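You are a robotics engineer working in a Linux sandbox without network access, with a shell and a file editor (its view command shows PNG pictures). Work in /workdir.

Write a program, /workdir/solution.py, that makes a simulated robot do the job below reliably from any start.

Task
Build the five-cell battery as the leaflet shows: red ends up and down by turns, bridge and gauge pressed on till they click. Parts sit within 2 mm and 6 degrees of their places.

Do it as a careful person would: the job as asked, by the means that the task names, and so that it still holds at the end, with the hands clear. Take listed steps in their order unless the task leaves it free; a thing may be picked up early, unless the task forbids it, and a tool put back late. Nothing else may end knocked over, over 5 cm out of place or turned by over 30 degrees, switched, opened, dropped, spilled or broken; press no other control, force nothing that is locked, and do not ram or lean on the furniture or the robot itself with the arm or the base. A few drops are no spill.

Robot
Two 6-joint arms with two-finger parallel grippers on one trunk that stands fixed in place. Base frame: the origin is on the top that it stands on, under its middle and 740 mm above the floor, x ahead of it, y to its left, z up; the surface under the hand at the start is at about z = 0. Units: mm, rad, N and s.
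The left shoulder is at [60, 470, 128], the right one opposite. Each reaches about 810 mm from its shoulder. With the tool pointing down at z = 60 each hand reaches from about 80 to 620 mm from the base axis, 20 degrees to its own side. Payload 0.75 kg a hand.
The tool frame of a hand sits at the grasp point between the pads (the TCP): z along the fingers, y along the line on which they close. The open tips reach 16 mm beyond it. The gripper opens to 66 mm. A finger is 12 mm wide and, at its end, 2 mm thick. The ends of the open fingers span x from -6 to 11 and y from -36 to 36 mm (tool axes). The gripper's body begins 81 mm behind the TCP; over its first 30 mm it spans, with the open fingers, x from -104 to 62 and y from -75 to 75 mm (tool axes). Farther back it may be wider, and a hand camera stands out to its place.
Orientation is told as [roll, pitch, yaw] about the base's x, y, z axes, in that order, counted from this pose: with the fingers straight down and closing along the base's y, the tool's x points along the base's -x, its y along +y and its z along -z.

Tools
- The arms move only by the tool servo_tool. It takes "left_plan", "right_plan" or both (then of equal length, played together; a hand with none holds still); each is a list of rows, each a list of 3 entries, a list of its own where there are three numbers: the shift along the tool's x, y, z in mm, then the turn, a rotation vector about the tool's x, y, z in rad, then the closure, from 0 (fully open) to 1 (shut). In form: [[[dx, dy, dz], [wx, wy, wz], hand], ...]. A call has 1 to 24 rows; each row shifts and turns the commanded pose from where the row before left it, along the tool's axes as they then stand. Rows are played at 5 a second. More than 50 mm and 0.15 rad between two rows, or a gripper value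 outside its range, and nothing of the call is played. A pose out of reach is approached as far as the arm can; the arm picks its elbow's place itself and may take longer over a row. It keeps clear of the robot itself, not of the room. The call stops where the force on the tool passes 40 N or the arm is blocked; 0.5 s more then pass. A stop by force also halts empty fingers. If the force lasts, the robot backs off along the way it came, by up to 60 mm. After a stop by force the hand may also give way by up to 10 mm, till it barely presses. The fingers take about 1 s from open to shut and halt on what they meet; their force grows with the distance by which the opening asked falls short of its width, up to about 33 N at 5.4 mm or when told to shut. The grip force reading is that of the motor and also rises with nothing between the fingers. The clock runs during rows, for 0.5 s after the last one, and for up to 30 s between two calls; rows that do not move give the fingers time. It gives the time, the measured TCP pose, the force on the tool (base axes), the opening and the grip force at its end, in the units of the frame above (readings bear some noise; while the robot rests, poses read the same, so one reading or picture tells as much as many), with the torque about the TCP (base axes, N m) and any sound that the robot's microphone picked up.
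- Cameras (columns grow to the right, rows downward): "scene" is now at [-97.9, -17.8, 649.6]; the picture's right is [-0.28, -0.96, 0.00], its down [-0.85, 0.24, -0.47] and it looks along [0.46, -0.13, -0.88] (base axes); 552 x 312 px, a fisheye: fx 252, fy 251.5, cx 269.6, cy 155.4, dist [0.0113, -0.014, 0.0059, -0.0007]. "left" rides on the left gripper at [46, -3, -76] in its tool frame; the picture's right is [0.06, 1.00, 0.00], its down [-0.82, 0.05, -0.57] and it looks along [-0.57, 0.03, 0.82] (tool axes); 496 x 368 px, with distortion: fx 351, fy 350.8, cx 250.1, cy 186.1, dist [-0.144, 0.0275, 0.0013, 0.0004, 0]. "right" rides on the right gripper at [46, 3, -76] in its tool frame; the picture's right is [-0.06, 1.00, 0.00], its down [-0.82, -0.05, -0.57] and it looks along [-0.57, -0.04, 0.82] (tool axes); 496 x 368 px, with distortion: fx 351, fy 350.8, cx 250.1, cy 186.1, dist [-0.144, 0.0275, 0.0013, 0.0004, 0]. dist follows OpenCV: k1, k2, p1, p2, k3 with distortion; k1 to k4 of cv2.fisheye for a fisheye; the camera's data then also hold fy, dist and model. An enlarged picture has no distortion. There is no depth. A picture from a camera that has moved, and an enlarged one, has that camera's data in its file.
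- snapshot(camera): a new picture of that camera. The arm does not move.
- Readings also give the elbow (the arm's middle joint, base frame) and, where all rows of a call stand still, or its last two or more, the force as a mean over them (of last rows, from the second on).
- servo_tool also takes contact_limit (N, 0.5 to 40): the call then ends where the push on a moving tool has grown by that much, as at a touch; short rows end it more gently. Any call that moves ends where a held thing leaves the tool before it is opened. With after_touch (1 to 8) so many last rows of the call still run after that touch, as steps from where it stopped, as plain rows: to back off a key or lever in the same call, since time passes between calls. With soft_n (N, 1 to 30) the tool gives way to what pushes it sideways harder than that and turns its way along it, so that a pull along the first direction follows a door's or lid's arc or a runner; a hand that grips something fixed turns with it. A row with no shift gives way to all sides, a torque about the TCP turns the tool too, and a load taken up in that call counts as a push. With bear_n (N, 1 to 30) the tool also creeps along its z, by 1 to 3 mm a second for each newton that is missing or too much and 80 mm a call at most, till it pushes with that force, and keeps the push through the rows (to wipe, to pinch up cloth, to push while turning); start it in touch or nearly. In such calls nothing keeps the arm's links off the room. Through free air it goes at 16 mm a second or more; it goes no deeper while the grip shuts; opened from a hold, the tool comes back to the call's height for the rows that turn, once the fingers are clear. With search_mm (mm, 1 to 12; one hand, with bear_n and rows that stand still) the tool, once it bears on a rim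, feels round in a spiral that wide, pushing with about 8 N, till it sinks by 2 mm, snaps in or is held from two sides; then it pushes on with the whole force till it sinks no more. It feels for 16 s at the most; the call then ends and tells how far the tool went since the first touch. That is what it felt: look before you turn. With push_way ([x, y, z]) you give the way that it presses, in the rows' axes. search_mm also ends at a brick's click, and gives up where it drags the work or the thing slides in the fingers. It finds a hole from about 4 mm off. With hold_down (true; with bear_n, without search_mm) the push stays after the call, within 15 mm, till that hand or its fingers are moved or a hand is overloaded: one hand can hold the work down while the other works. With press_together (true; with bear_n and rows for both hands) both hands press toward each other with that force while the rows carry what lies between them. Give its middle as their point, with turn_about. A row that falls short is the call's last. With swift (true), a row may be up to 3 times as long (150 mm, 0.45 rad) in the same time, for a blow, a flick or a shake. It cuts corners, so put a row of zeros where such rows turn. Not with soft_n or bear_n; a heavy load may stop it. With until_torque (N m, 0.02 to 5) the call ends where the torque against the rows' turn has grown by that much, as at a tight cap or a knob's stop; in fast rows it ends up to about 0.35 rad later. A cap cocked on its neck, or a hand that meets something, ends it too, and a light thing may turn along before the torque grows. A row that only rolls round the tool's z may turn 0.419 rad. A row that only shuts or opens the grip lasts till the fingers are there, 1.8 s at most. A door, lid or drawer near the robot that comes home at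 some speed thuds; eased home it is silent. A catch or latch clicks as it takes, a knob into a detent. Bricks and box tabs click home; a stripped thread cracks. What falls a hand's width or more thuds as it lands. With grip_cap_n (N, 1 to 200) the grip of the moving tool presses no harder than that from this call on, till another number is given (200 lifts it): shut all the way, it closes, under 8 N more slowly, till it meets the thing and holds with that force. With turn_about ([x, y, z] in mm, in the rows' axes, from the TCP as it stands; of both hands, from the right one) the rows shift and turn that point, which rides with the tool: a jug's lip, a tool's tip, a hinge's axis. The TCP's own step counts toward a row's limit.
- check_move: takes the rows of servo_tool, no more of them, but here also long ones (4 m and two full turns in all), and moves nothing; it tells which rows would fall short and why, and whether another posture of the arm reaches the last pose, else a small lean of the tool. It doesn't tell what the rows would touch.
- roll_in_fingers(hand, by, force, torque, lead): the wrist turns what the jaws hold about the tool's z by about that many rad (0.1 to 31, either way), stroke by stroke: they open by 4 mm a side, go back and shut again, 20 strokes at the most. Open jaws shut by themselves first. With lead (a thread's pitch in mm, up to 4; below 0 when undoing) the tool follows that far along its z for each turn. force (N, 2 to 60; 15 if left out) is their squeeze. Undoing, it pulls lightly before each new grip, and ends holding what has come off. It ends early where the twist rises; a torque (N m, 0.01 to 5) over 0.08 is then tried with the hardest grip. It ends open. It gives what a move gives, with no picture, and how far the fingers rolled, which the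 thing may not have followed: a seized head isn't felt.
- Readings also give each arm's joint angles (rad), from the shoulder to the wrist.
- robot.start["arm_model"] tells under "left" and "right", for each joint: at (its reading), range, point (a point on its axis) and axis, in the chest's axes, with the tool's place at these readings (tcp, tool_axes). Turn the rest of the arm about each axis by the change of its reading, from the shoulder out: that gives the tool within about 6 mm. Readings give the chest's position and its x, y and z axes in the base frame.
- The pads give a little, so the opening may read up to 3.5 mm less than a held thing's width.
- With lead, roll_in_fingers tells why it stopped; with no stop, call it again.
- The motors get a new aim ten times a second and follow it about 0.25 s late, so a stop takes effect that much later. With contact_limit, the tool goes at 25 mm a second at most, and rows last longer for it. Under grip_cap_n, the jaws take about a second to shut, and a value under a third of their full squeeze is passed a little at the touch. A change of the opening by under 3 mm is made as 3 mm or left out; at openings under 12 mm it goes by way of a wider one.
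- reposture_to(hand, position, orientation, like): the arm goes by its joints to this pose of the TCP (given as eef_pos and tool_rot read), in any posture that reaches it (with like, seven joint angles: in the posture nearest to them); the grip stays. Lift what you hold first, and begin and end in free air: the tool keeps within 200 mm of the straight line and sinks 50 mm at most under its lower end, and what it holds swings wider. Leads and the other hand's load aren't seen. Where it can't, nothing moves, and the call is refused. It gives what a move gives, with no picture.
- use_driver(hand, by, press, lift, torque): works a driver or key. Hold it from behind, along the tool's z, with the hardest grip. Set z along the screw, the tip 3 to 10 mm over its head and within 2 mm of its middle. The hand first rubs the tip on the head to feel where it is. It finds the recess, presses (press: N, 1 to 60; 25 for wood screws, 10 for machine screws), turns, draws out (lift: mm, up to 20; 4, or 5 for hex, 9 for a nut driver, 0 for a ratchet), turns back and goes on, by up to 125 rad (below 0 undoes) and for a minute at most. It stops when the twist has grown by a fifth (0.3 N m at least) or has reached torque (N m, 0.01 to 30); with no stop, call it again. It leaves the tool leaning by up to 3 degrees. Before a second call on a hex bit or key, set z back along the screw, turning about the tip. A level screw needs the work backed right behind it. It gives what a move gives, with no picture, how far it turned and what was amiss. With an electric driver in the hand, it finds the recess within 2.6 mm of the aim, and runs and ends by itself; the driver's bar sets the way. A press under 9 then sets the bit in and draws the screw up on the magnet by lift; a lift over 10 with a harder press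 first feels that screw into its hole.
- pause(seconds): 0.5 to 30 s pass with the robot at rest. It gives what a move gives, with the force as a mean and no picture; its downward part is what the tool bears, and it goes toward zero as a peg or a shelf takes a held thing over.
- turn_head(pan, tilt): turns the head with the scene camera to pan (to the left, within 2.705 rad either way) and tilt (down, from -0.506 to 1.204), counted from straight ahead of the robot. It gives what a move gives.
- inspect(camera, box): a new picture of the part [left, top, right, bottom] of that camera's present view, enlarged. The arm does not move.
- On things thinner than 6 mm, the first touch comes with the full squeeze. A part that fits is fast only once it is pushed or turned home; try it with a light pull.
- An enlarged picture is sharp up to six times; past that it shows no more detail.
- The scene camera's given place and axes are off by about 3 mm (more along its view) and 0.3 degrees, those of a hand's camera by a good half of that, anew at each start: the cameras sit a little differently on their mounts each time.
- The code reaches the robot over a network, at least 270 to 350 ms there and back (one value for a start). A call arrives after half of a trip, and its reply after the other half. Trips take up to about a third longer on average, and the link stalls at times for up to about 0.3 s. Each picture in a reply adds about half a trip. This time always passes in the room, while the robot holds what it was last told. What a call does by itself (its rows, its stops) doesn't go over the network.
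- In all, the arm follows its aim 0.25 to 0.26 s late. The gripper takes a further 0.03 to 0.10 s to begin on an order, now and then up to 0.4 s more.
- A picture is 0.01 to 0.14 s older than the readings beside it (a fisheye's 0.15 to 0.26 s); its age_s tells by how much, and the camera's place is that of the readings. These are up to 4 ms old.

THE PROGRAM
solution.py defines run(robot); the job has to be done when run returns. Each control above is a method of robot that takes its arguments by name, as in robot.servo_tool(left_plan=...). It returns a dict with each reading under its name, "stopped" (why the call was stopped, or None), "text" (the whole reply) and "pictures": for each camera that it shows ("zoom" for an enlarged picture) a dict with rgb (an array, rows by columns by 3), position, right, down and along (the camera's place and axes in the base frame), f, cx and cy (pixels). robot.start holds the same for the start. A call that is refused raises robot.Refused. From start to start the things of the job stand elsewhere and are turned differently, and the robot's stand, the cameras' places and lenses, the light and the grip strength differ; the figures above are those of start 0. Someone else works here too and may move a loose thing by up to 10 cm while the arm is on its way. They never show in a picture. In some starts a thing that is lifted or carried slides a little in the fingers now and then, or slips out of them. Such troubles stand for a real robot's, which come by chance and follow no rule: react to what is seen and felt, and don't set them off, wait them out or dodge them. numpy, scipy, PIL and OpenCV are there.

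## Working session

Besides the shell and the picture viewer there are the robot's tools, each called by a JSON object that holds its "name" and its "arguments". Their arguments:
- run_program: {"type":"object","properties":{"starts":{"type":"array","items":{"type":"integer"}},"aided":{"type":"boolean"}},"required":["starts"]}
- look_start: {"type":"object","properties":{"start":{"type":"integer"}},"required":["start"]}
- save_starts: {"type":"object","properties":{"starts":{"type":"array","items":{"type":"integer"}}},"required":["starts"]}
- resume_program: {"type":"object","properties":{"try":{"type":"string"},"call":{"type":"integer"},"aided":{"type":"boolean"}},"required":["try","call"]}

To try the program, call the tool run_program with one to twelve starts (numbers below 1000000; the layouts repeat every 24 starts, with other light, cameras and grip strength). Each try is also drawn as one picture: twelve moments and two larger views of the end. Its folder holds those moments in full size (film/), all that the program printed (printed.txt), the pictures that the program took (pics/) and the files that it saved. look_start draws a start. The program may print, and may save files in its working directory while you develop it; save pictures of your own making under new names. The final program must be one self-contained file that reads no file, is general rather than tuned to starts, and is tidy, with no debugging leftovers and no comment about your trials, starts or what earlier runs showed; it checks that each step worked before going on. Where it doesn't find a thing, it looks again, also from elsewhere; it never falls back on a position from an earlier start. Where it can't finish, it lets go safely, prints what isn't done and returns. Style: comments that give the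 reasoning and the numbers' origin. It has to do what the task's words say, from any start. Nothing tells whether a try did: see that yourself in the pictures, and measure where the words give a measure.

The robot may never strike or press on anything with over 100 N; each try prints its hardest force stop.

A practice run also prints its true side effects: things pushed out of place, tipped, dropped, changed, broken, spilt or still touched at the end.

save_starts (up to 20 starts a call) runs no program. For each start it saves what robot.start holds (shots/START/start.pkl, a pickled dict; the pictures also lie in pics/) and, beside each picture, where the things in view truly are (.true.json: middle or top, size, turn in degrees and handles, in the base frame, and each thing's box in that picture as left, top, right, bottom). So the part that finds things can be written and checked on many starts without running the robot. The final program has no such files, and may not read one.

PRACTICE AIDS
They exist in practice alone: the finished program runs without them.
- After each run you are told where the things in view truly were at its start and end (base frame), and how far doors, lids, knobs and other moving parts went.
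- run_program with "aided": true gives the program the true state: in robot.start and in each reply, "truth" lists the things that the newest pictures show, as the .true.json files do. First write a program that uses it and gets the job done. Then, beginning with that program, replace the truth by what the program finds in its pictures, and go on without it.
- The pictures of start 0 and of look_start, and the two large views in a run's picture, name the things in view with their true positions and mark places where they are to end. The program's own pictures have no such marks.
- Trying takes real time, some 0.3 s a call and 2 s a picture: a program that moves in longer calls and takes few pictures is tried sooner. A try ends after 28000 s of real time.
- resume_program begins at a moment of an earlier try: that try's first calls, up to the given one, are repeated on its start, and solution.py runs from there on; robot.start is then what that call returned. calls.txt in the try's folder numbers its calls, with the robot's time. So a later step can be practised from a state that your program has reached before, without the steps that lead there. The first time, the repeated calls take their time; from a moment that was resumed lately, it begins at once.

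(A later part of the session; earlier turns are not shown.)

{"name": "run_program", "arguments": {"starts": [0,1]}}

```text
start 0: the program ran to its end; ended at 6 s after 9 calls; force stops 0; side effects: none; picture: runs/008_start0/film.png
truly, at the start (base frame, mm): cell holder middle [273.0, -145.0, 39.0], turned -166.0 degrees; green protection card middle [220.0, -411.0, 25.0], turned -75.0 degrees; purple lithium cell middle [262.0, 10.0, 39.0], turned -90.0 degrees; purple lithium cell middle [262.0, 60.0, 39.0], turned -90.0 degrees; purple lithium cell middle [318.0, -15.0, 39.0], turned -90.0 degrees; purple lithium cell middle [318.0, 35.0, 39.0], turned -90.0 degrees; purple lithium cell middle [157.0, -45.0, 9.0], turned -171.0 degrees; orange cell spacer middle [290.0, -433.0, 11.0], turned -75.0 degrees; orange contact bridge middle [361.0, -400.0, 18.0], turned 88.0 degrees; charge gauge module middle [212.0, -490.0, 13.0], turned -4.0 degrees; pack parts board middle [295.0, -432.0, 10.0], turned -75.0 degrees; blue workshop t-shirt middle [328.0, 307.0, 44.0], its own corners (two of the hem, then the upper outer ends) [[422.0, 316.0, 4.0], [318.0, 288.0, 2.0], [409.0, 436.0, 12.0], [397.0, 248.0, 1.0]], the middle of its top edge [218.0, 340.0, 4.0], 12% lying open; battery leaflet middle [542.0, -226.0, 133.0], turned -89.0 degrees; lamp test box middle [485.0, 735.0, 48.0], turned -90.0 degrees; yellow test lead middle [305.0, 739.0, 3.0]; blue test lead middle [230.0, 739.0, 3.0]
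truly, at the end (base frame, mm): cell holder middle [273.0, -145.0, 39.0], turned -166.0 degrees; green protection card middle [220.0, -411.0, 25.0], turned -75.0 degrees; purple lithium cell middle [262.0, 10.0, 39.0], turned -90.0 degrees; purple lithium cell middle [262.0, 60.0, 39.0], turned -90.0 degrees; purple lithium cell middle [318.0, -15.0, 39.0], turned -90.0 degrees; purple lithium cell middle [318.0, 35.0, 39.0], turned -90.0 degrees; purple lithium cell middle [157.0, -45.0, 9.0], turned -171.0 degrees; orange cell spacer middle [290.0, -433.0, 11.0], turned -75.0 degrees; orange contact bridge middle [361.0, -400.0, 18.0], turned 88.0 degrees; charge gauge module middle [212.0, -490.0, 13.0], turned -4.0 degrees; pack parts board middle [295.0, -432.0, 10.0], turned -75.0 degrees; blue workshop t-shirt middle [328.0, 307.0, 44.0], its own corners (two of the hem, then the upper outer ends) [[422.0, 316.0, 4.0], [318.0, 288.0, 2.0], [409.0, 436.0, 12.0], [397.0, 248.0, 1.0]], the middle of its top edge [218.0, 340.0, 4.0], 12% lying open; battery leaflet middle [542.0, -226.0, 133.0], turned -89.0 degrees; lamp test box middle [485.0, 735.0, 48.0], turned -90.0 degrees; yellow test lead middle [305.0, 739.0, 3.0]; blue test lead middle [230.0, 739.0, 3.0]
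[133.57  83.58] [395.64 278.37]

start 1: the program ran to its end; ended at 6 s after 9 calls; force stops 0; side effects: none; picture: runs/008_start1/film.png
truly, at the start (base frame, mm): cell holder middle [312.0, -155.0, 39.0], turned -4.0 degrees; green protection card middle [224.0, -364.0, 25.0], turned -80.0 degrees; purple lithium cell middle [135.0, 74.0, 9.0], turned -22.0 degrees; purple lithium cell middle [276.0, 66.0, 39.0], turned -98.0 degrees; purple lithium cell middle [321.0, -16.0, 39.0], turned -98.0 degrees; purple lithium cell middle [328.0, 34.0, 39.0], turned -98.0 degrees; purple lithium cell middle [232.0, -107.0, 9.0], turned 110.0 degrees; orange cell spacer middle [292.0, -392.0, 11.0], turned -80.0 degrees; orange contact bridge middle [354.0, -380.0, 18.0], turned -80.0 degrees; charge gauge module middle [210.0, -424.0, 13.0], turned -5.0 degrees; blue workshop t-shirt middle [328.0, 308.0, 44.0], its own corners (two of the hem, then the upper outer ends) [[422.0, 316.0, 4.0], [318.0, 288.0, 2.0], [408.0, 436.0, 12.0], [397.0, 248.0, 1.0]], the middle of its top edge [217.0, 340.0, 4.0], 12% lying open; lamp test box middle [485.0, 735.0, 48.0], turned -90.0 degrees; pack parts board middle [297.0, -391.0, 10.0], turned -80.0 degrees; battery leaflet middle [549.0, -256.0, 133.0], turned -93.0 degrees; yellow test lead middle [305.0, 739.0, 3.0]; blue test lead middle [230.0, 739.0, 3.0]
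truly, at the end (base frame, mm): cell holder middle [312.0, -155.0, 39.0], turned -4.0 degrees; green protection card middle [224.0, -364.0, 25.0], turned -80.0 degrees; purple lithium cell middle [135.0, 74.0, 9.0], turned -22.0 degrees; purple lithium cell middle [276.0, 66.0, 39.0], turned -98.0 degrees; purple lithium cell middle [321.0, -16.0, 39.0], turned -98.0 degrees; purple lithium cell middle [328.0, 34.0, 39.0], turned -98.0 degrees; purple lithium cell middle [232.0, -107.0, 9.0], turned 110.0 degrees; orange cell spacer middle [292.0, -392.0, 11.0], turned -80.0 degrees; orange contact bridge middle [354.0, -380.0, 18.0], turned -80.0 degrees; charge gauge module middle [210.0, -424.0, 13.0], turned -5.0 degrees; blue workshop t-shirt middle [328.0, 308.0, 44.0], its own corners (two of the hem, then the upper outer ends) [[422.0, 316.0, 4.0], [318.0, 288.0, 2.0], [408.0, 436.0, 12.0], [397.0, 248.0, 1.0]], the middle of its top edge [217.0, 340.0, 4.0], 12% lying open; lamp test box middle [485.0, 735.0, 48.0], turned -90.0 degrees; pack parts board middle [297.0, -391.0, 10.0], turned -80.0 degrees; battery leaflet middle [549.0, -256.0, 133.0], turned -93.0 degrees; yellow test lead middle [305.0, 739.0, 3.0]; blue test lead middle [230.0, 739.0, 3.0]
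[133.5   83.71] [395.61 278.56]
```

{"name": "run_program", "arguments": {"starts": [2,3,4,5,6,7,8,9,10,11,12]}}

```text
start 2: the program ran to its end; ended at 5 s after 9 calls; force stops 0; side effects: none; picture: runs/009_start2/film.png
truly, at the start (base frame, mm): cell holder middle [317.0, -192.0, 39.0], turned 171.0 degrees; green protection card middle [233.0, -365.0, 25.0], turned -90.0 degrees; purple lithium cell middle [139.0, 2.0, 9.0], turned 5.0 degrees; purple lithium cell middle [266.0, 65.0, 39.0], turned -94.0 degrees; purple lithium cell middle [320.0, -51.0, 15.0], turned 59.0 degrees; purple lithium cell middle [321.0, 37.0, 39.0], turned -94.0 degrees; purple lithium cell middle [263.0, -60.0, 15.0], turned 87.0 degrees; orange cell spacer middle [295.0, -405.0, 11.0], turned -90.0 degrees; orange contact bridge middle [389.0, -360.0, 17.0], turned -78.0 degrees; charge gauge module middle [194.0, -497.0, 9.0], turned -100.0 degrees; blue workshop t-shirt middle [328.0, 308.0, 44.0], its own corners (two of the hem, then the upper outer ends) [[422.0, 316.0, 4.0], [318.0, 288.0, 2.0], [408.0, 436.0, 12.0], [397.0, 248.0, 1.0]], the middle of its top edge [217.0, 340.0, 4.0], 12% lying open; pack parts board middle [300.0, -405.0, 10.0], turned -90.0 degrees; lamp test box middle [485.0, 735.0, 48.0], turned -90.0 degrees; yellow test lead middle [305.0, 739.0, 3.0]; blue test lead middle [230.0, 739.0, 3.0]
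truly, at the end (base frame, mm): cell holder middle [317.0, -192.0, 39.0], turned 171.0 degrees; green protection card middle [233.0, -365.0, 25.0], turned -90.0 degrees; purple lithium cell middle [139.0, 2.0, 9.0], turned 5.0 degrees; purple lithium cell middle [266.0, 65.0, 39.0], turned -94.0 degrees; purple lithium cell middle [320.0, -51.0, 15.0], turned 59.0 degrees; purple lithium cell middle [321.0, 37.0, 39.0], turned -94.0 degrees; purple lithium cell middle [263.0, -60.0, 15.0], turned 87.0 degrees; orange cell spacer middle [295.0, -405.0, 11.0], turned -90.0 degrees; orange contact bridge middle [389.0, -360.0, 17.0], turned -78.0 degrees; charge gauge module middle [194.0, -497.0, 9.0], turned -100.0 degrees; blue workshop t-shirt middle [328.0, 308.0, 44.0], its own corners (two of the hem, then the upper outer ends) [[422.0, 316.0, 4.0], [318.0, 288.0, 2.0], [408.0, 436.0, 12.0], [397.0, 248.0, 1.0]], the middle of its top edge [217.0, 340.0, 4.0], 12% lying open; pack parts board middle [300.0, -405.0, 10.0], turned -90.0 degrees; lamp test box middle [485.0, 735.0, 48.0], turned -90.0 degrees; yellow test lead middle [305.0, 739.0, 3.0]; blue test lead middle [230.0, 739.0, 3.0]; yellow banana plug middle [325.0, 840.0, 6.0], turned -1.0 degrees
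[133.51  83.92] [395.61 278.75]

start 3: the program ran to its end; ended at 7 s after 10 calls; force stops 0; side effects: none; picture: runs/009_start3/film.png
truly, at the start (base frame, mm): cell holder middle [330.0, -205.0, 39.0], turned -116.0 degrees; green protection card middle [233.0, -365.0, 25.0], turned -90.0 degrees; purple lithium cell middle [231.0, 5.0, 15.0], turned 16.0 degrees; purple lithium cell middle [264.0, 58.0, 39.0], turned -88.0 degrees; purple lithium cell middle [287.0, -65.0, 15.0], turned 118.0 degrees; purple lithium cell middle [321.0, 34.0, 39.0], turned -88.0 degrees; purple lithium cell middle [234.0, -65.0, 15.0], turned 165.0 degrees; orange cell spacer middle [295.0, -405.0, 11.0], turned -90.0 degrees; orange contact bridge middle [358.0, -405.0, 18.0], turned -90.0 degrees; charge gauge module middle [221.0, -499.0, 15.0], turned 41.0 degrees; cell rack board middle [294.0, 9.0, 11.0], turned -88.0 degrees; pack parts board middle [300.0, -405.0, 10.0], turned -90.0 degrees; battery leaflet middle [512.0, -137.0, 133.0], turned -89.0 degrees; blue workshop t-shirt middle [328.0, 307.0, 44.0], its own corners (two of the hem, then the upper outer ends) [[422.0, 316.0, 4.0], [318.0, 288.0, 2.0], [409.0, 436.0, 12.0], [397.0, 248.0, 1.0]], the middle of its top edge [218.0, 340.0, 4.0], 12% lying open
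truly, at the end (base frame, mm): cell holder middle [330.0, -205.0, 39.0], turned -116.0 degrees; green protection card middle [233.0, -365.0, 25.0], turned -90.0 degrees; purple lithium cell middle [231.0, 5.0, 15.0], turned 16.0 degrees; purple lithium cell middle [264.0, 58.0, 39.0], turned -88.0 degrees; purple lithium cell middle [287.0, -65.0, 15.0], turned 118.0 degrees; purple lithium cell middle [321.0, 34.0, 39.0], turned -88.0 degrees; purple lithium cell middle [234.0, -65.0, 15.0], turned 165.0 degrees; orange cell spacer middle [295.0, -405.0, 11.0], turned -90.0 degrees; orange contact bridge middle [358.0, -405.0, 18.0], turned -90.0 degrees; charge gauge module middle [221.0, -499.0, 15.0], turned 41.0 degrees; cell rack board middle [294.0, 9.0, 11.0], turned -88.0 degrees; pack parts board middle [300.0, -405.0, 10.0], turned -90.0 degrees; battery leaflet middle [512.0, -137.0, 133.0], turned -89.0 degrees; blue workshop t-shirt middle [328.0, 307.0, 44.0], its own corners (two of the hem, then the upper outer ends) [[422.0, 316.0, 4.0], [318.0, 288.0, 2.0], [409.0, 436.0, 12.0], [397.0, 248.0, 1.0]], the middle of its top edge [218.0, 340.0, 4.0], 12% lying open
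[133.48  83.13] [395.59 277.98]

start 4: the program ran to its end; ended at 6 s after 9 calls; force stops 0; side effects: none; picture: runs/009_start4/film.png
truly, at the start (base frame, mm): cell holder middle [341.0, -180.0, 39.0], turned 104.0 degrees; green protection card middle [233.0, -365.0, 25.0], turned -90.0 degrees; purple lithium cell middle [142.0, 32.0, 9.0], turned -33.0 degrees; purple lithium cell middle [266.0, 59.0, 39.0], turned -85.0 degrees; purple lithium cell middle [329.0, -11.0, 39.0], turned -85.0 degrees; purple lithium cell middle [324.0, 39.0, 39.0], turned -85.0 degrees; purple lithium cell middle [244.0, -71.0, 15.0], turned 3.0 degrees; orange cell spacer middle [295.0, -405.0, 11.0], turned -90.0 degrees; orange contact bridge middle [356.0, -426.0, 18.0], turned 98.0 degrees; charge gauge module middle [210.0, -489.0, 14.0], turned -173.0 degrees; blue workshop t-shirt middle [328.0, 308.0, 44.0], its own corners (two of the hem, then the upper outer ends) [[422.0, 316.0, 4.0], [318.0, 288.0, 2.0], [408.0, 436.0, 12.0], [397.0, 248.0, 1.0]], the middle of its top edge [217.0, 340.0, 4.0], 12% lying open; pack parts board middle [300.0, -405.0, 10.0], turned -90.0 degrees; lamp test box middle [485.0, 735.0, 48.0], turned -90.0 degrees; battery leaflet middle [546.0, -118.0, 133.0], turned -82.0 degrees
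truly, at the end (base frame, mm): cell holder middle [341.0, -180.0, 39.0], turned 104.0 degrees; green protection card middle [233.0, -365.0, 25.0], turned -90.0 degrees; purple lithium cell middle [142.0, 32.0, 9.0], turned -33.0 degrees; purple lithium cell middle [266.0, 59.0, 39.0], turned -85.0 degrees; purple lithium cell middle [329.0, -11.0, 39.0], turned -85.0 degrees; purple lithium cell middle [324.0, 39.0, 39.0], turned -85.0 degrees; purple lithium cell middle [244.0, -71.0, 15.0], turned 3.0 degrees; orange cell spacer middle [295.0, -405.0, 11.0], turned -90.0 degrees; orange contact bridge middle [356.0, -426.0, 18.0], turned 98.0 degrees; charge gauge module middle [210.0, -489.0, 14.0], turned -173.0 degrees; blue workshop t-shirt middle [328.0, 308.0, 44.0], its own corners (two of the hem, then the upper outer ends) [[422.0, 316.0, 4.0], [318.0, 288.0, 2.0], [408.0, 436.0, 12.0], [397.0, 248.0, 1.0]], the middle of its top edge [217.0, 340.0, 4.0], 12% lying open; pack parts board middle [300.0, -405.0, 10.0], turned -90.0 degrees; lamp test box middle [485.0, 735.0, 48.0], turned -90.0 degrees; yellow test lead middle [305.0, 739.0, 3.0]; blue test lead middle [230.0, 739.0, 3.0]; yellow banana plug middle [325.0, 840.0, 6.0], turned -1.0 degrees
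[133.37  83.72] [395.46 278.71]

start 5: the program ran to its end; ended at 7 s after 10 calls; force stops 0; side effects: none; picture: runs/009_start5/film.png
truly, at the start (base frame, mm): cell holder middle [335.0, -146.0, 39.0], turned -8.0 degrees; green protection card middle [233.0, -365.0, 25.0], turned -90.0 degrees; purple lithium cell middle [231.0, 6.0, 15.0], turned 170.0 degrees; purple lithium cell middle [262.0, 60.0, 39.0], turned -90.0 degrees; purple lithium cell middle [336.0, -55.0, 15.0], turned 163.0 degrees; purple lithium cell middle [318.0, 35.0, 39.0], turned -90.0 degrees; purple lithium cell middle [262.0, -40.0, 39.0], turned -90.0 degrees; orange cell spacer middle [295.0, -405.0, 11.0], turned -90.0 degrees; orange contact bridge middle [358.0, -405.0, 18.0], turned -90.0 degrees; charge gauge module middle [195.0, -458.0, 9.0], turned -97.0 degrees; cell rack board middle [290.0, 10.0, 11.0], turned -90.0 degrees; battery leaflet middle [546.0, -289.0, 133.0], turned -91.0 degrees; pack parts board middle [300.0, -405.0, 10.0], turned -90.0 degrees; blue workshop t-shirt middle [328.0, 308.0, 44.0], its own corners (two of the hem, then the upper outer ends) [[422.0, 316.0, 4.0], [318.0, 288.0, 2.0], [408.0, 436.0, 12.0], [397.0, 248.0, 1.0]], the middle of its top edge [217.0, 340.0, 4.0], 12% lying open
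truly, at the end (base frame, mm): cell holder middle [335.0, -146.0, 39.0], turned -8.0 degrees; green protection card middle [233.0, -365.0, 25.0], turned -90.0 degrees; purple lithium cell middle [231.0, 6.0, 15.0], turned 170.0 degrees; purple lithium cell middle [262.0, 60.0, 39.0], turned -90.0 degrees; purple lithium cell middle [336.0, -55.0, 15.0], turned 163.0 degrees; purple lithium cell middle [318.0, 35.0, 39.0], turned -90.0 degrees; purple lithium cell middle [262.0, -40.0, 39.0], turned -90.0 degrees; orange cell spacer middle [295.0, -405.0, 11.0], turned -90.0 degrees; orange contact bridge middle [358.0, -405.0, 18.0], turned -90.0 degrees; charge gauge module middle [195.0, -458.0, 9.0], turned -97.0 degrees; cell rack board middle [290.0, 10.0, 11.0], turned -90.0 degrees; battery leaflet middle [546.0, -289.0, 133.0], turned -91.0 degrees; pack parts board middle [300.0, -405.0, 10.0], turned -90.0 degrees; blue workshop t-shirt middle [328.0, 308.0, 44.0], its own corners (two of the hem, then the upper outer ends) [[422.0, 316.0, 4.0], [318.0, 288.0, 2.0], [408.0, 436.0, 12.0], [397.0, 248.0, 1.0]], the middle of its top edge [217.0, 340.0, 4.0], 12% lying open
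[133.78  83.85] [395.88 278.42]

start 6: the program ran to its end; ended at 6 s after 9 calls; force stops 0; side effects: none; picture: runs/009_start6/film.png
truly, at the start (base frame, mm): cell holder middle [260.0, -249.0, 39.0], turned 176.0 degrees; green protection card middle [224.0, -375.0, 25.0], turned -89.0 degrees; purple lithium cell middle [233.0, 15.0, 15.0], turned 158.0 degrees; purple lithium cell middle [262.0, 60.0, 39.0], turned -90.0 degrees; purple lithium cell middle [322.0, -50.0, 15.0], turned -105.0 degrees; purple lithium cell middle [318.0, 35.0, 39.0], turned -90.0 degrees; purple lithium cell middle [246.0, -123.0, 9.0], turned 91.0 degrees; orange cell spacer middle [287.0, -414.0, 11.0], turned -89.0 degrees; orange contact bridge middle [371.0, -449.0, 18.0], turned 64.0 degrees; charge gauge module middle [223.0, -435.0, 15.0], turned 82.0 degrees; blue workshop t-shirt middle [328.0, 308.0, 44.0], its own corners (two of the hem, then the upper outer ends) [[422.0, 316.0, 4.0], [318.0, 288.0, 2.0], [408.0, 436.0, 12.0], [397.0, 248.0, 1.0]], the middle of its top edge [217.0, 340.0, 4.0], 12% lying open; pack parts board middle [292.0, -414.0, 10.0], turned -89.0 degrees; lamp test box middle [485.0, 735.0, 48.0], turned -90.0 degrees; battery leaflet middle [553.0, -245.0, 133.0], turned -87.0 degrees; yellow test lead middle [305.0, 739.0, 3.0]; blue test lead middle [230.0, 739.0, 3.0]
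truly, at the end (base frame, mm): cell holder middle [260.0, -249.0, 39.0], turned 176.0 degrees; green protection card middle [224.0, -375.0, 25.0], turned -89.0 degrees; purple lithium cell middle [233.0, 15.0, 15.0], turned 158.0 degrees; purple lithium cell middle [262.0, 60.0, 39.0], turned -90.0 degrees; purple lithium cell middle [322.0, -50.0, 15.0], turned -105.0 degrees; purple lithium cell middle [318.0, 35.0, 39.0], turned -90.0 degrees; purple lithium cell middle [246.0, -123.0, 9.0], turned 91.0 degrees; orange cell spacer middle [287.0, -414.0, 11.0], turned -89.0 degrees; orange contact bridge middle [371.0, -449.0, 18.0], turned 64.0 degrees; charge gauge module middle [223.0, -435.0, 15.0], turned 82.0 degrees; blue workshop t-shirt middle [328.0, 308.0, 44.0], its own corners (two of the hem, then the upper outer ends) [[422.0, 316.0, 4.0], [318.0, 288.0, 2.0], [408.0, 436.0, 12.0], [397.0, 248.0, 1.0]], the middle of its top edge [217.0, 340.0, 4.0], 12% lying open; pack parts board middle [292.0, -414.0, 10.0], turned -89.0 degrees; lamp test box middle [485.0, 735.0, 48.0], turned -90.0 degrees; battery leaflet middle [553.0, -245.0, 133.0], turned -87.0 degrees; yellow test lead middle [305.0, 739.0, 3.0]; blue test lead middle [230.0, 739.0, 3.0]
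[133.37  83.16] [395.44 278.12]

start 7: the program ran to its end; ended at 7 s after 10 calls; force stops 0; side effects: none; picture: runs/009_start7/film.png
truly, at the start (base frame, mm): cell holder middle [272.0, -172.0, 39.0], turned -145.0 degrees; green protection card middle [234.0, -366.0, 25.0], turned -92.0 degrees; purple lithium cell middle [258.0, 10.0, 39.0], turned -90.0 degrees; purple lithium cell middle [258.0, 60.0, 39.0], turned -90.0 degrees; purple lithium cell middle [314.0, -15.0, 39.0], turned -90.0 degrees; purple lithium cell middle [314.0, 35.0, 39.0], turned -90.0 degrees; purple lithium cell middle [258.0, -40.0, 39.0], turned -90.0 degrees; orange cell spacer middle [295.0, -407.0, 11.0], turned -92.0 degrees; orange contact bridge middle [358.0, -409.0, 18.0], turned -92.0 degrees; charge gauge module middle [204.0, -507.0, 12.0], turned 101.0 degrees; cell rack board middle [286.0, 10.0, 11.0], turned -90.0 degrees; battery leaflet middle [544.0, -115.0, 133.0], turned -100.0 degrees; pack parts board middle [300.0, -408.0, 10.0], turned -92.0 degrees; blue workshop t-shirt middle [328.0, 307.0, 44.0], its own corners (two of the hem, then the upper outer ends) [[422.0, 316.0, 4.0], [318.0, 288.0, 2.0], [409.0, 436.0, 12.0], [397.0, 248.0, 1.0]], the middle of its top edge [218.0, 340.0, 4.0], 12% lying open
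truly, at the end (base frame, mm): cell holder middle [272.0, -172.0, 39.0], turned -145.0 degrees; green protection card middle [234.0, -366.0, 25.0], turned -92.0 degrees; purple lithium cell middle [258.0, 10.0, 39.0], turned -90.0 degrees; purple lithium cell middle [258.0, 60.0, 39.0], turned -90.0 degrees; purple lithium cell middle [314.0, -15.0, 39.0], turned -90.0 degrees; purple lithium cell middle [314.0, 35.0, 39.0], turned -90.0 degrees; purple lithium cell middle [258.0, -40.0, 39.0], turned -90.0 degrees; orange cell spacer middle [295.0, -407.0, 11.0], turned -92.0 degrees; orange contact bridge middle [358.0, -409.0, 18.0], turned -92.0 degrees; charge gauge module middle [204.0, -507.0, 12.0], turned 101.0 degrees; cell rack board middle [286.0, 10.0, 11.0], turned -90.0 degrees; battery leaflet middle [544.0, -115.0, 133.0], turned -100.0 degrees; pack parts board middle [300.0, -408.0, 10.0], turned -92.0 degrees; blue workshop t-shirt middle [328.0, 307.0, 44.0], its own corners (two of the hem, then the upper outer ends) [[422.0, 316.0, 4.0], [318.0, 288.0, 2.0], [409.0, 436.0, 12.0], [397.0, 248.0, 1.0]], the middle of its top edge [218.0, 340.0, 4.0], 12% lying open
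[133.43  83.87] [395.5  278.77]

start 8: the program ran to its end; ended at 6 s after 9 calls; force stops 0; side effects: none; picture: runs/009_start8/film.png
truly, at the start (base frame, mm): cell holder middle [306.0, -229.0, 39.0], turned -178.0 degrees; green protection card middle [218.0, -429.0, 25.0], turned -90.0 degrees; purple lithium cell middle [261.0, -37.0, 39.0], turned -94.0 degrees; purple lithium cell middle [264.0, 13.0, 39.0], turned -94.0 degrees; purple lithium cell middle [315.0, -66.0, 39.0], turned -94.0 degrees; purple lithium cell middle [318.0, -16.0, 39.0], turned -94.0 degrees; purple lithium cell middle [286.0, -113.0, 15.0], turned 174.0 degrees; orange cell spacer middle [280.0, -468.0, 11.0], turned -90.0 degrees; orange contact bridge middle [337.0, -413.0, 18.0], turned 89.0 degrees; charge gauge module middle [221.0, -519.0, 15.0], turned -90.0 degrees; blue workshop t-shirt middle [328.0, 258.0, 44.0], its own corners (two of the hem, then the upper outer ends) [[422.0, 266.0, 4.0], [318.0, 238.0, 2.0], [408.0, 386.0, 12.0], [397.0, 198.0, 1.0]], the middle of its top edge [217.0, 290.0, 4.0], 12% lying open; lamp test box middle [485.0, 685.0, 48.0], turned -90.0 degrees; yellow test lead middle [305.0, 689.0, 3.0]; blue test lead middle [230.0, 689.0, 3.0]; pack parts board middle [285.0, -468.0, 10.0], turned -90.0 degrees; yellow banana plug middle [325.0, 790.0, 6.0], turned -1.0 degrees
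truly, at the end (base frame, mm): cell holder middle [306.0, -229.0, 39.0], turned -178.0 degrees; green protection card middle [218.0, -429.0, 25.0], turned -90.0 degrees; purple lithium cell middle [261.0, -37.0, 39.0], turned -94.0 degrees; purple lithium cell middle [264.0, 13.0, 39.0], turned -94.0 degrees; purple lithium cell middle [315.0, -66.0, 39.0], turned -94.0 degrees; purple lithium cell middle [318.0, -16.0, 39.0], turned -94.0 degrees; purple lithium cell middle [286.0, -113.0, 15.0], turned 174.0 degrees; orange cell spacer middle [280.0, -468.0, 11.0], turned -90.0 degrees; orange contact bridge middle [337.0, -413.0, 18.0], turned 89.0 degrees; charge gauge module middle [221.0, -519.0, 15.0], turned -90.0 degrees; blue workshop t-shirt middle [328.0, 258.0, 44.0], its own corners (two of the hem, then the upper outer ends) [[422.0, 266.0, 4.0], [318.0, 238.0, 2.0], [408.0, 386.0, 12.0], [397.0, 198.0, 1.0]], the middle of its top edge [217.0, 290.0, 4.0], 12% lying open; lamp test box middle [485.0, 685.0, 48.0], turned -90.0 degrees; yellow test lead middle [305.0, 689.0, 3.0]; blue test lead middle [230.0, 689.0, 3.0]; pack parts board middle [285.0, -468.0, 10.0], turned -90.0 degrees; yellow banana plug middle [325.0, 790.0, 6.0], turned -1.0 degrees
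[133.65  83.9 ] [395.73 278.62]

start 9: the program ran to its end; ended at 5 s after 9 calls; force stops 0; side effects: none; picture: runs/009_start9/film.png
truly, at the start (base frame, mm): cell holder middle [282.0, -190.0, 39.0], turned -91.0 degrees; green protection card middle [223.0, -351.0, 25.0], turned -88.0 degrees; purple lithium cell middle [258.0, 10.0, 39.0], turned -92.0 degrees; purple lithium cell middle [259.0, 60.0, 39.0], turned -92.0 degrees; purple lithium cell middle [313.0, -17.0, 39.0], turned -92.0 degrees; purple lithium cell middle [315.0, 33.0, 39.0], turned -92.0 degrees; purple lithium cell middle [256.0, -40.0, 39.0], turned -92.0 degrees; orange cell spacer middle [287.0, -389.0, 11.0], turned -88.0 degrees; orange contact bridge middle [350.0, -386.0, 18.0], turned -88.0 degrees; charge gauge module middle [225.0, -508.0, 9.0], turned -167.0 degrees; blue workshop t-shirt middle [328.0, 307.0, 44.0], its own corners (two of the hem, then the upper outer ends) [[422.0, 316.0, 4.0], [318.0, 288.0, 2.0], [409.0, 436.0, 12.0], [397.0, 248.0, 1.0]], the middle of its top edge [218.0, 340.0, 4.0], 12% lying open; lamp test box middle [485.0, 735.0, 48.0], turned -90.0 degrees; yellow test lead middle [305.0, 739.0, 3.0]; pack parts board middle [292.0, -388.0, 10.0], turned -88.0 degrees; battery leaflet middle [545.0, -284.0, 133.0], turned -101.0 degrees; blue test lead middle [230.0, 739.0, 3.0]
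truly, at the end (base frame, mm): cell holder middle [282.0, -190.0, 39.0], turned -91.0 degrees; green protection card middle [223.0, -351.0, 25.0], turned -88.0 degrees; purple lithium cell middle [258.0, 10.0, 39.0], turned -92.0 degrees; purple lithium cell middle [259.0, 60.0, 39.0], turned -92.0 degrees; purple lithium cell middle [313.0, -17.0, 39.0], turned -92.0 degrees; purple lithium cell middle [315.0, 33.0, 39.0], turned -92.0 degrees; purple lithium cell middle [256.0, -40.0, 39.0], turned -92.0 degrees; orange cell spacer middle [287.0, -389.0, 11.0], turned -88.0 degrees; orange contact bridge middle [350.0, -386.0, 18.0], turned -88.0 degrees; charge gauge module middle [225.0, -508.0, 9.0], turned -167.0 degrees; blue workshop t-shirt middle [328.0, 307.0, 44.0], its own corners (two of the hem, then the upper outer ends) [[422.0, 316.0, 4.0], [318.0, 288.0, 2.0], [409.0, 436.0, 12.0], [397.0, 248.0, 1.0]], the middle of its top edge [218.0, 340.0, 4.0], 12% lying open; lamp test box middle [485.0, 735.0, 48.0], turned -90.0 degrees; yellow test lead middle [305.0, 739.0, 3.0]; pack parts board middle [292.0, -388.0, 10.0], turned -88.0 degrees; battery leaflet middle [545.0, -284.0, 133.0], turned -101.0 degrees; blue test lead middle [230.0, 739.0, 3.0]
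[133.5   83.28] [395.59 278.16]

start 10: the program ran to its end; ended at 6 s after 9 calls; force stops 0; side effects: none; picture: runs/009_start10/film.png
truly, at the start (base frame, mm): cell holder middle [282.0, -215.0, 39.0], turned 165.0 degrees; green protection card middle [228.0, -362.0, 25.0], turned -94.0 degrees; purple lithium cell middle [173.0, 51.0, 9.0], turned -41.0 degrees; purple lithium cell middle [262.0, 60.0, 39.0], turned -90.0 degrees; purple lithium cell middle [325.0, -44.0, 15.0], turned 96.0 degrees; purple lithium cell middle [318.0, 35.0, 39.0], turned -90.0 degrees; purple lithium cell middle [259.0, -105.0, 9.0], turned -93.0 degrees; orange cell spacer middle [286.0, -407.0, 11.0], turned -94.0 degrees; orange contact bridge middle [368.0, -476.0, 18.0], turned -71.0 degrees; charge gauge module middle [224.0, -452.0, 15.0], turned -94.0 degrees; pack parts board middle [291.0, -407.0, 10.0], turned -94.0 degrees; blue workshop t-shirt middle [328.0, 308.0, 44.0], its own corners (two of the hem, then the upper outer ends) [[422.0, 316.0, 4.0], [318.0, 288.0, 2.0], [408.0, 436.0, 12.0], [397.0, 248.0, 1.0]], the middle of its top edge [217.0, 340.0, 4.0], 12% lying open; battery leaflet middle [502.0, -153.0, 133.0], turned -90.0 degrees; lamp test box middle [485.0, 735.0, 48.0], turned -90.0 degrees; yellow test lead middle [305.0, 739.0, 3.0]; blue test lead middle [230.0, 739.0, 3.0]
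truly, at the end (base frame, mm): cell holder middle [282.0, -215.0, 39.0], turned 165.0 degrees; green protection card middle [228.0, -362.0, 25.0], turned -94.0 degrees; purple lithium cell middle [173.0, 51.0, 9.0], turned -41.0 degrees; purple lithium cell middle [262.0, 60.0, 39.0], turned -90.0 degrees; purple lithium cell middle [325.0, -44.0, 15.0], turned 96.0 degrees; purple lithium cell middle [318.0, 35.0, 39.0], turned -90.0 degrees; purple lithium cell middle [259.0, -105.0, 9.0], turned -93.0 degrees; orange cell spacer middle [286.0, -407.0, 11.0], turned -94.0 degrees; orange contact bridge middle [368.0, -476.0, 18.0], turned -71.0 degrees; charge gauge module middle [224.0, -452.0, 15.0], turned -94.0 degrees; pack parts board middle [291.0, -407.0, 10.0], turned -94.0 degrees; blue workshop t-shirt middle [328.0, 308.0, 44.0], its own corners (two of the hem, then the upper outer ends) [[422.0, 316.0, 4.0], [318.0, 288.0, 2.0], [408.0, 436.0, 12.0], [397.0, 248.0, 1.0]], the middle of its top edge [217.0, 340.0, 4.0], 12% lying open; battery leaflet middle [502.0, -153.0, 133.0], turned -90.0 degrees; lamp test box middle [485.0, 735.0, 48.0], turned -90.0 degrees; yellow test lead middle [305.0, 739.0, 3.0]; blue test lead middle [230.0, 739.0, 3.0]
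[133.7   83.76] [395.8  278.44]

start 11: the program ran to its end; ended at 5 s after 9 calls; force stops 0; side effects: none; picture: runs/009_start11/film.png
truly, at the start (base frame, mm): cell holder middle [276.0, -176.0, 39.0], turned 8.0 degrees; green protection card middle [233.0, -365.0, 25.0], turned -90.0 degrees; purple lithium cell middle [232.0, 18.0, 15.0], turned -12.0 degrees; purple lithium cell middle [262.0, 60.0, 39.0], turned -90.0 degrees; purple lithium cell middle [317.0, -88.0, 13.0], turned 24.0 degrees; purple lithium cell middle [318.0, 35.0, 39.0], turned -90.0 degrees; purple lithium cell middle [294.0, -134.0, 9.0], turned -82.0 degrees; orange cell spacer middle [295.0, -405.0, 11.0], turned -90.0 degrees; orange contact bridge middle [397.0, -406.0, 16.0], turned -96.0 degrees; charge gauge module middle [205.0, -503.0, 11.0], turned -57.0 degrees; blue workshop t-shirt middle [328.0, 307.0, 44.0], its own corners (two of the hem, then the upper outer ends) [[422.0, 316.0, 4.0], [318.0, 288.0, 2.0], [409.0, 436.0, 12.0], [397.0, 248.0, 1.0]], the middle of its top edge [218.0, 340.0, 4.0], 12% lying open; battery leaflet middle [552.0, -226.0, 133.0], turned -91.0 degrees; pack parts board middle [300.0, -405.0, 10.0], turned -90.0 degrees; lamp test box middle [485.0, 735.0, 48.0], turned -90.0 degrees; yellow test lead middle [305.0, 739.0, 3.0]; blue test lead middle [230.0, 739.0, 3.0]
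truly, at the end (base frame, mm): cell holder middle [276.0, -176.0, 39.0], turned 8.0 degrees; green protection card middle [233.0, -365.0, 25.0], turned -90.0 degrees; purple lithium cell middle [232.0, 18.0, 15.0], turned -12.0 degrees; purple lithium cell middle [262.0, 60.0, 39.0], turned -90.0 degrees; purple lithium cell middle [317.0, -88.0, 13.0], turned 24.0 degrees; purple lithium cell middle [318.0, 35.0, 39.0], turned -90.0 degrees; purple lithium cell middle [294.0, -134.0, 9.0], turned -82.0 degrees; orange cell spacer middle [295.0, -405.0, 11.0], turned -90.0 degrees; orange contact bridge middle [397.0, -406.0, 16.0], turned -96.0 degrees; charge gauge module middle [205.0, -503.0, 11.0], turned -57.0 degrees; blue workshop t-shirt middle [328.0, 307.0, 44.0], its own corners (two of the hem, then the upper outer ends) [[422.0, 316.0, 4.0], [318.0, 288.0, 2.0], [409.0, 436.0, 12.0], [397.0, 248.0, 1.0]], the middle of its top edge [218.0, 340.0, 4.0], 12% lying open; battery leaflet middle [552.0, -226.0, 133.0], turned -91.0 degrees; pack parts board middle [300.0, -405.0, 10.0], turned -90.0 degrees; lamp test box middle [485.0, 735.0, 48.0], turned -90.0 degrees; yellow test lead middle [305.0, 739.0, 3.0]; blue test lead middle [230.0, 739.0, 3.0]
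[133.47  83.86] [395.56 278.73]

start 12: the program ran to its end; ended at 6 s after 9 calls; force stops 0; side effects: none; picture: runs/009_start12/film.png
truly, at the start (base frame, mm): cell holder middle [281.0, -184.0, 39.0], turned 172.0 degrees; green protection card middle [233.0, -365.0, 25.0], turned -90.0 degrees; purple lithium cell middle [192.0, 5.0, 9.0], turned -51.0 degrees; purple lithium cell middle [262.0, 60.0, 39.0], turned -90.0 degrees; purple lithium cell middle [291.0, -67.0, 15.0], turned 88.0 degrees; purple lithium cell middle [318.0, 35.0, 39.0], turned -90.0 degrees; purple lithium cell middle [229.0, -63.0, 15.0], turned 27.0 degrees; orange cell spacer middle [295.0, -405.0, 11.0], turned -90.0 degrees; orange contact bridge middle [393.0, -329.0, 16.0], turned -100.0 degrees; charge gauge module middle [213.0, -521.0, 9.0], turned -35.0 degrees; pack parts board middle [300.0, -405.0, 10.0], turned -90.0 degrees; blue workshop t-shirt middle [328.0, 307.0, 44.0], its own corners (two of the hem, then the upper outer ends) [[422.0, 316.0, 4.0], [318.0, 288.0, 2.0], [409.0, 436.0, 12.0], [397.0, 248.0, 1.0]], the middle of its top edge [218.0, 340.0, 4.0], 12% lying open; battery leaflet middle [553.0, -211.0, 133.0], turned -88.0 degrees; lamp test box middle [485.0, 735.0, 48.0], turned -90.0 degrees; yellow test lead middle [305.0, 739.0, 3.0]; blue test lead middle [230.0, 739.0, 3.0]
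truly, at the end (base frame, mm): cell holder middle [281.0, -184.0, 39.0], turned 172.0 degrees; green protection card middle [233.0, -365.0, 25.0], turned -90.0 degrees; purple lithium cell middle [192.0, 5.0, 9.0], turned -51.0 degrees; purple lithium cell middle [262.0, 60.0, 39.0], turned -90.0 degrees; purple lithium cell middle [291.0, -67.0, 15.0], turned 88.0 degrees; purple lithium cell middle [318.0, 35.0, 39.0], turned -90.0 degrees; purple lithium cell middle [229.0, -63.0, 15.0], turned 27.0 degrees; orange cell spacer middle [295.0, -405.0, 11.0], turned -90.0 degrees; orange contact bridge middle [393.0, -329.0, 16.0], turned -100.0 degrees; charge gauge module middle [213.0, -521.0, 9.0], turned -35.0 degrees; pack parts board middle [300.0, -405.0, 10.0], turned -90.0 degrees; blue workshop t-shirt middle [328.0, 307.0, 44.0], its own corners (two of the hem, then the upper outer ends) [[422.0, 316.0, 4.0], [318.0, 288.0, 2.0], [409.0, 436.0, 12.0], [397.0, 248.0, 1.0]], the middle of its top edge [218.0, 340.0, 4.0], 12% lying open; battery leaflet middle [553.0, -211.0, 133.0], turned -88.0 degrees; lamp test box middle [485.0, 735.0, 48.0], turned -90.0 degrees; yellow test lead middle [305.0, 739.0, 3.0]; blue test lead middle [230.0, 739.0, 3.0]
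[133.71  83.57] [395.8  278.22]
```

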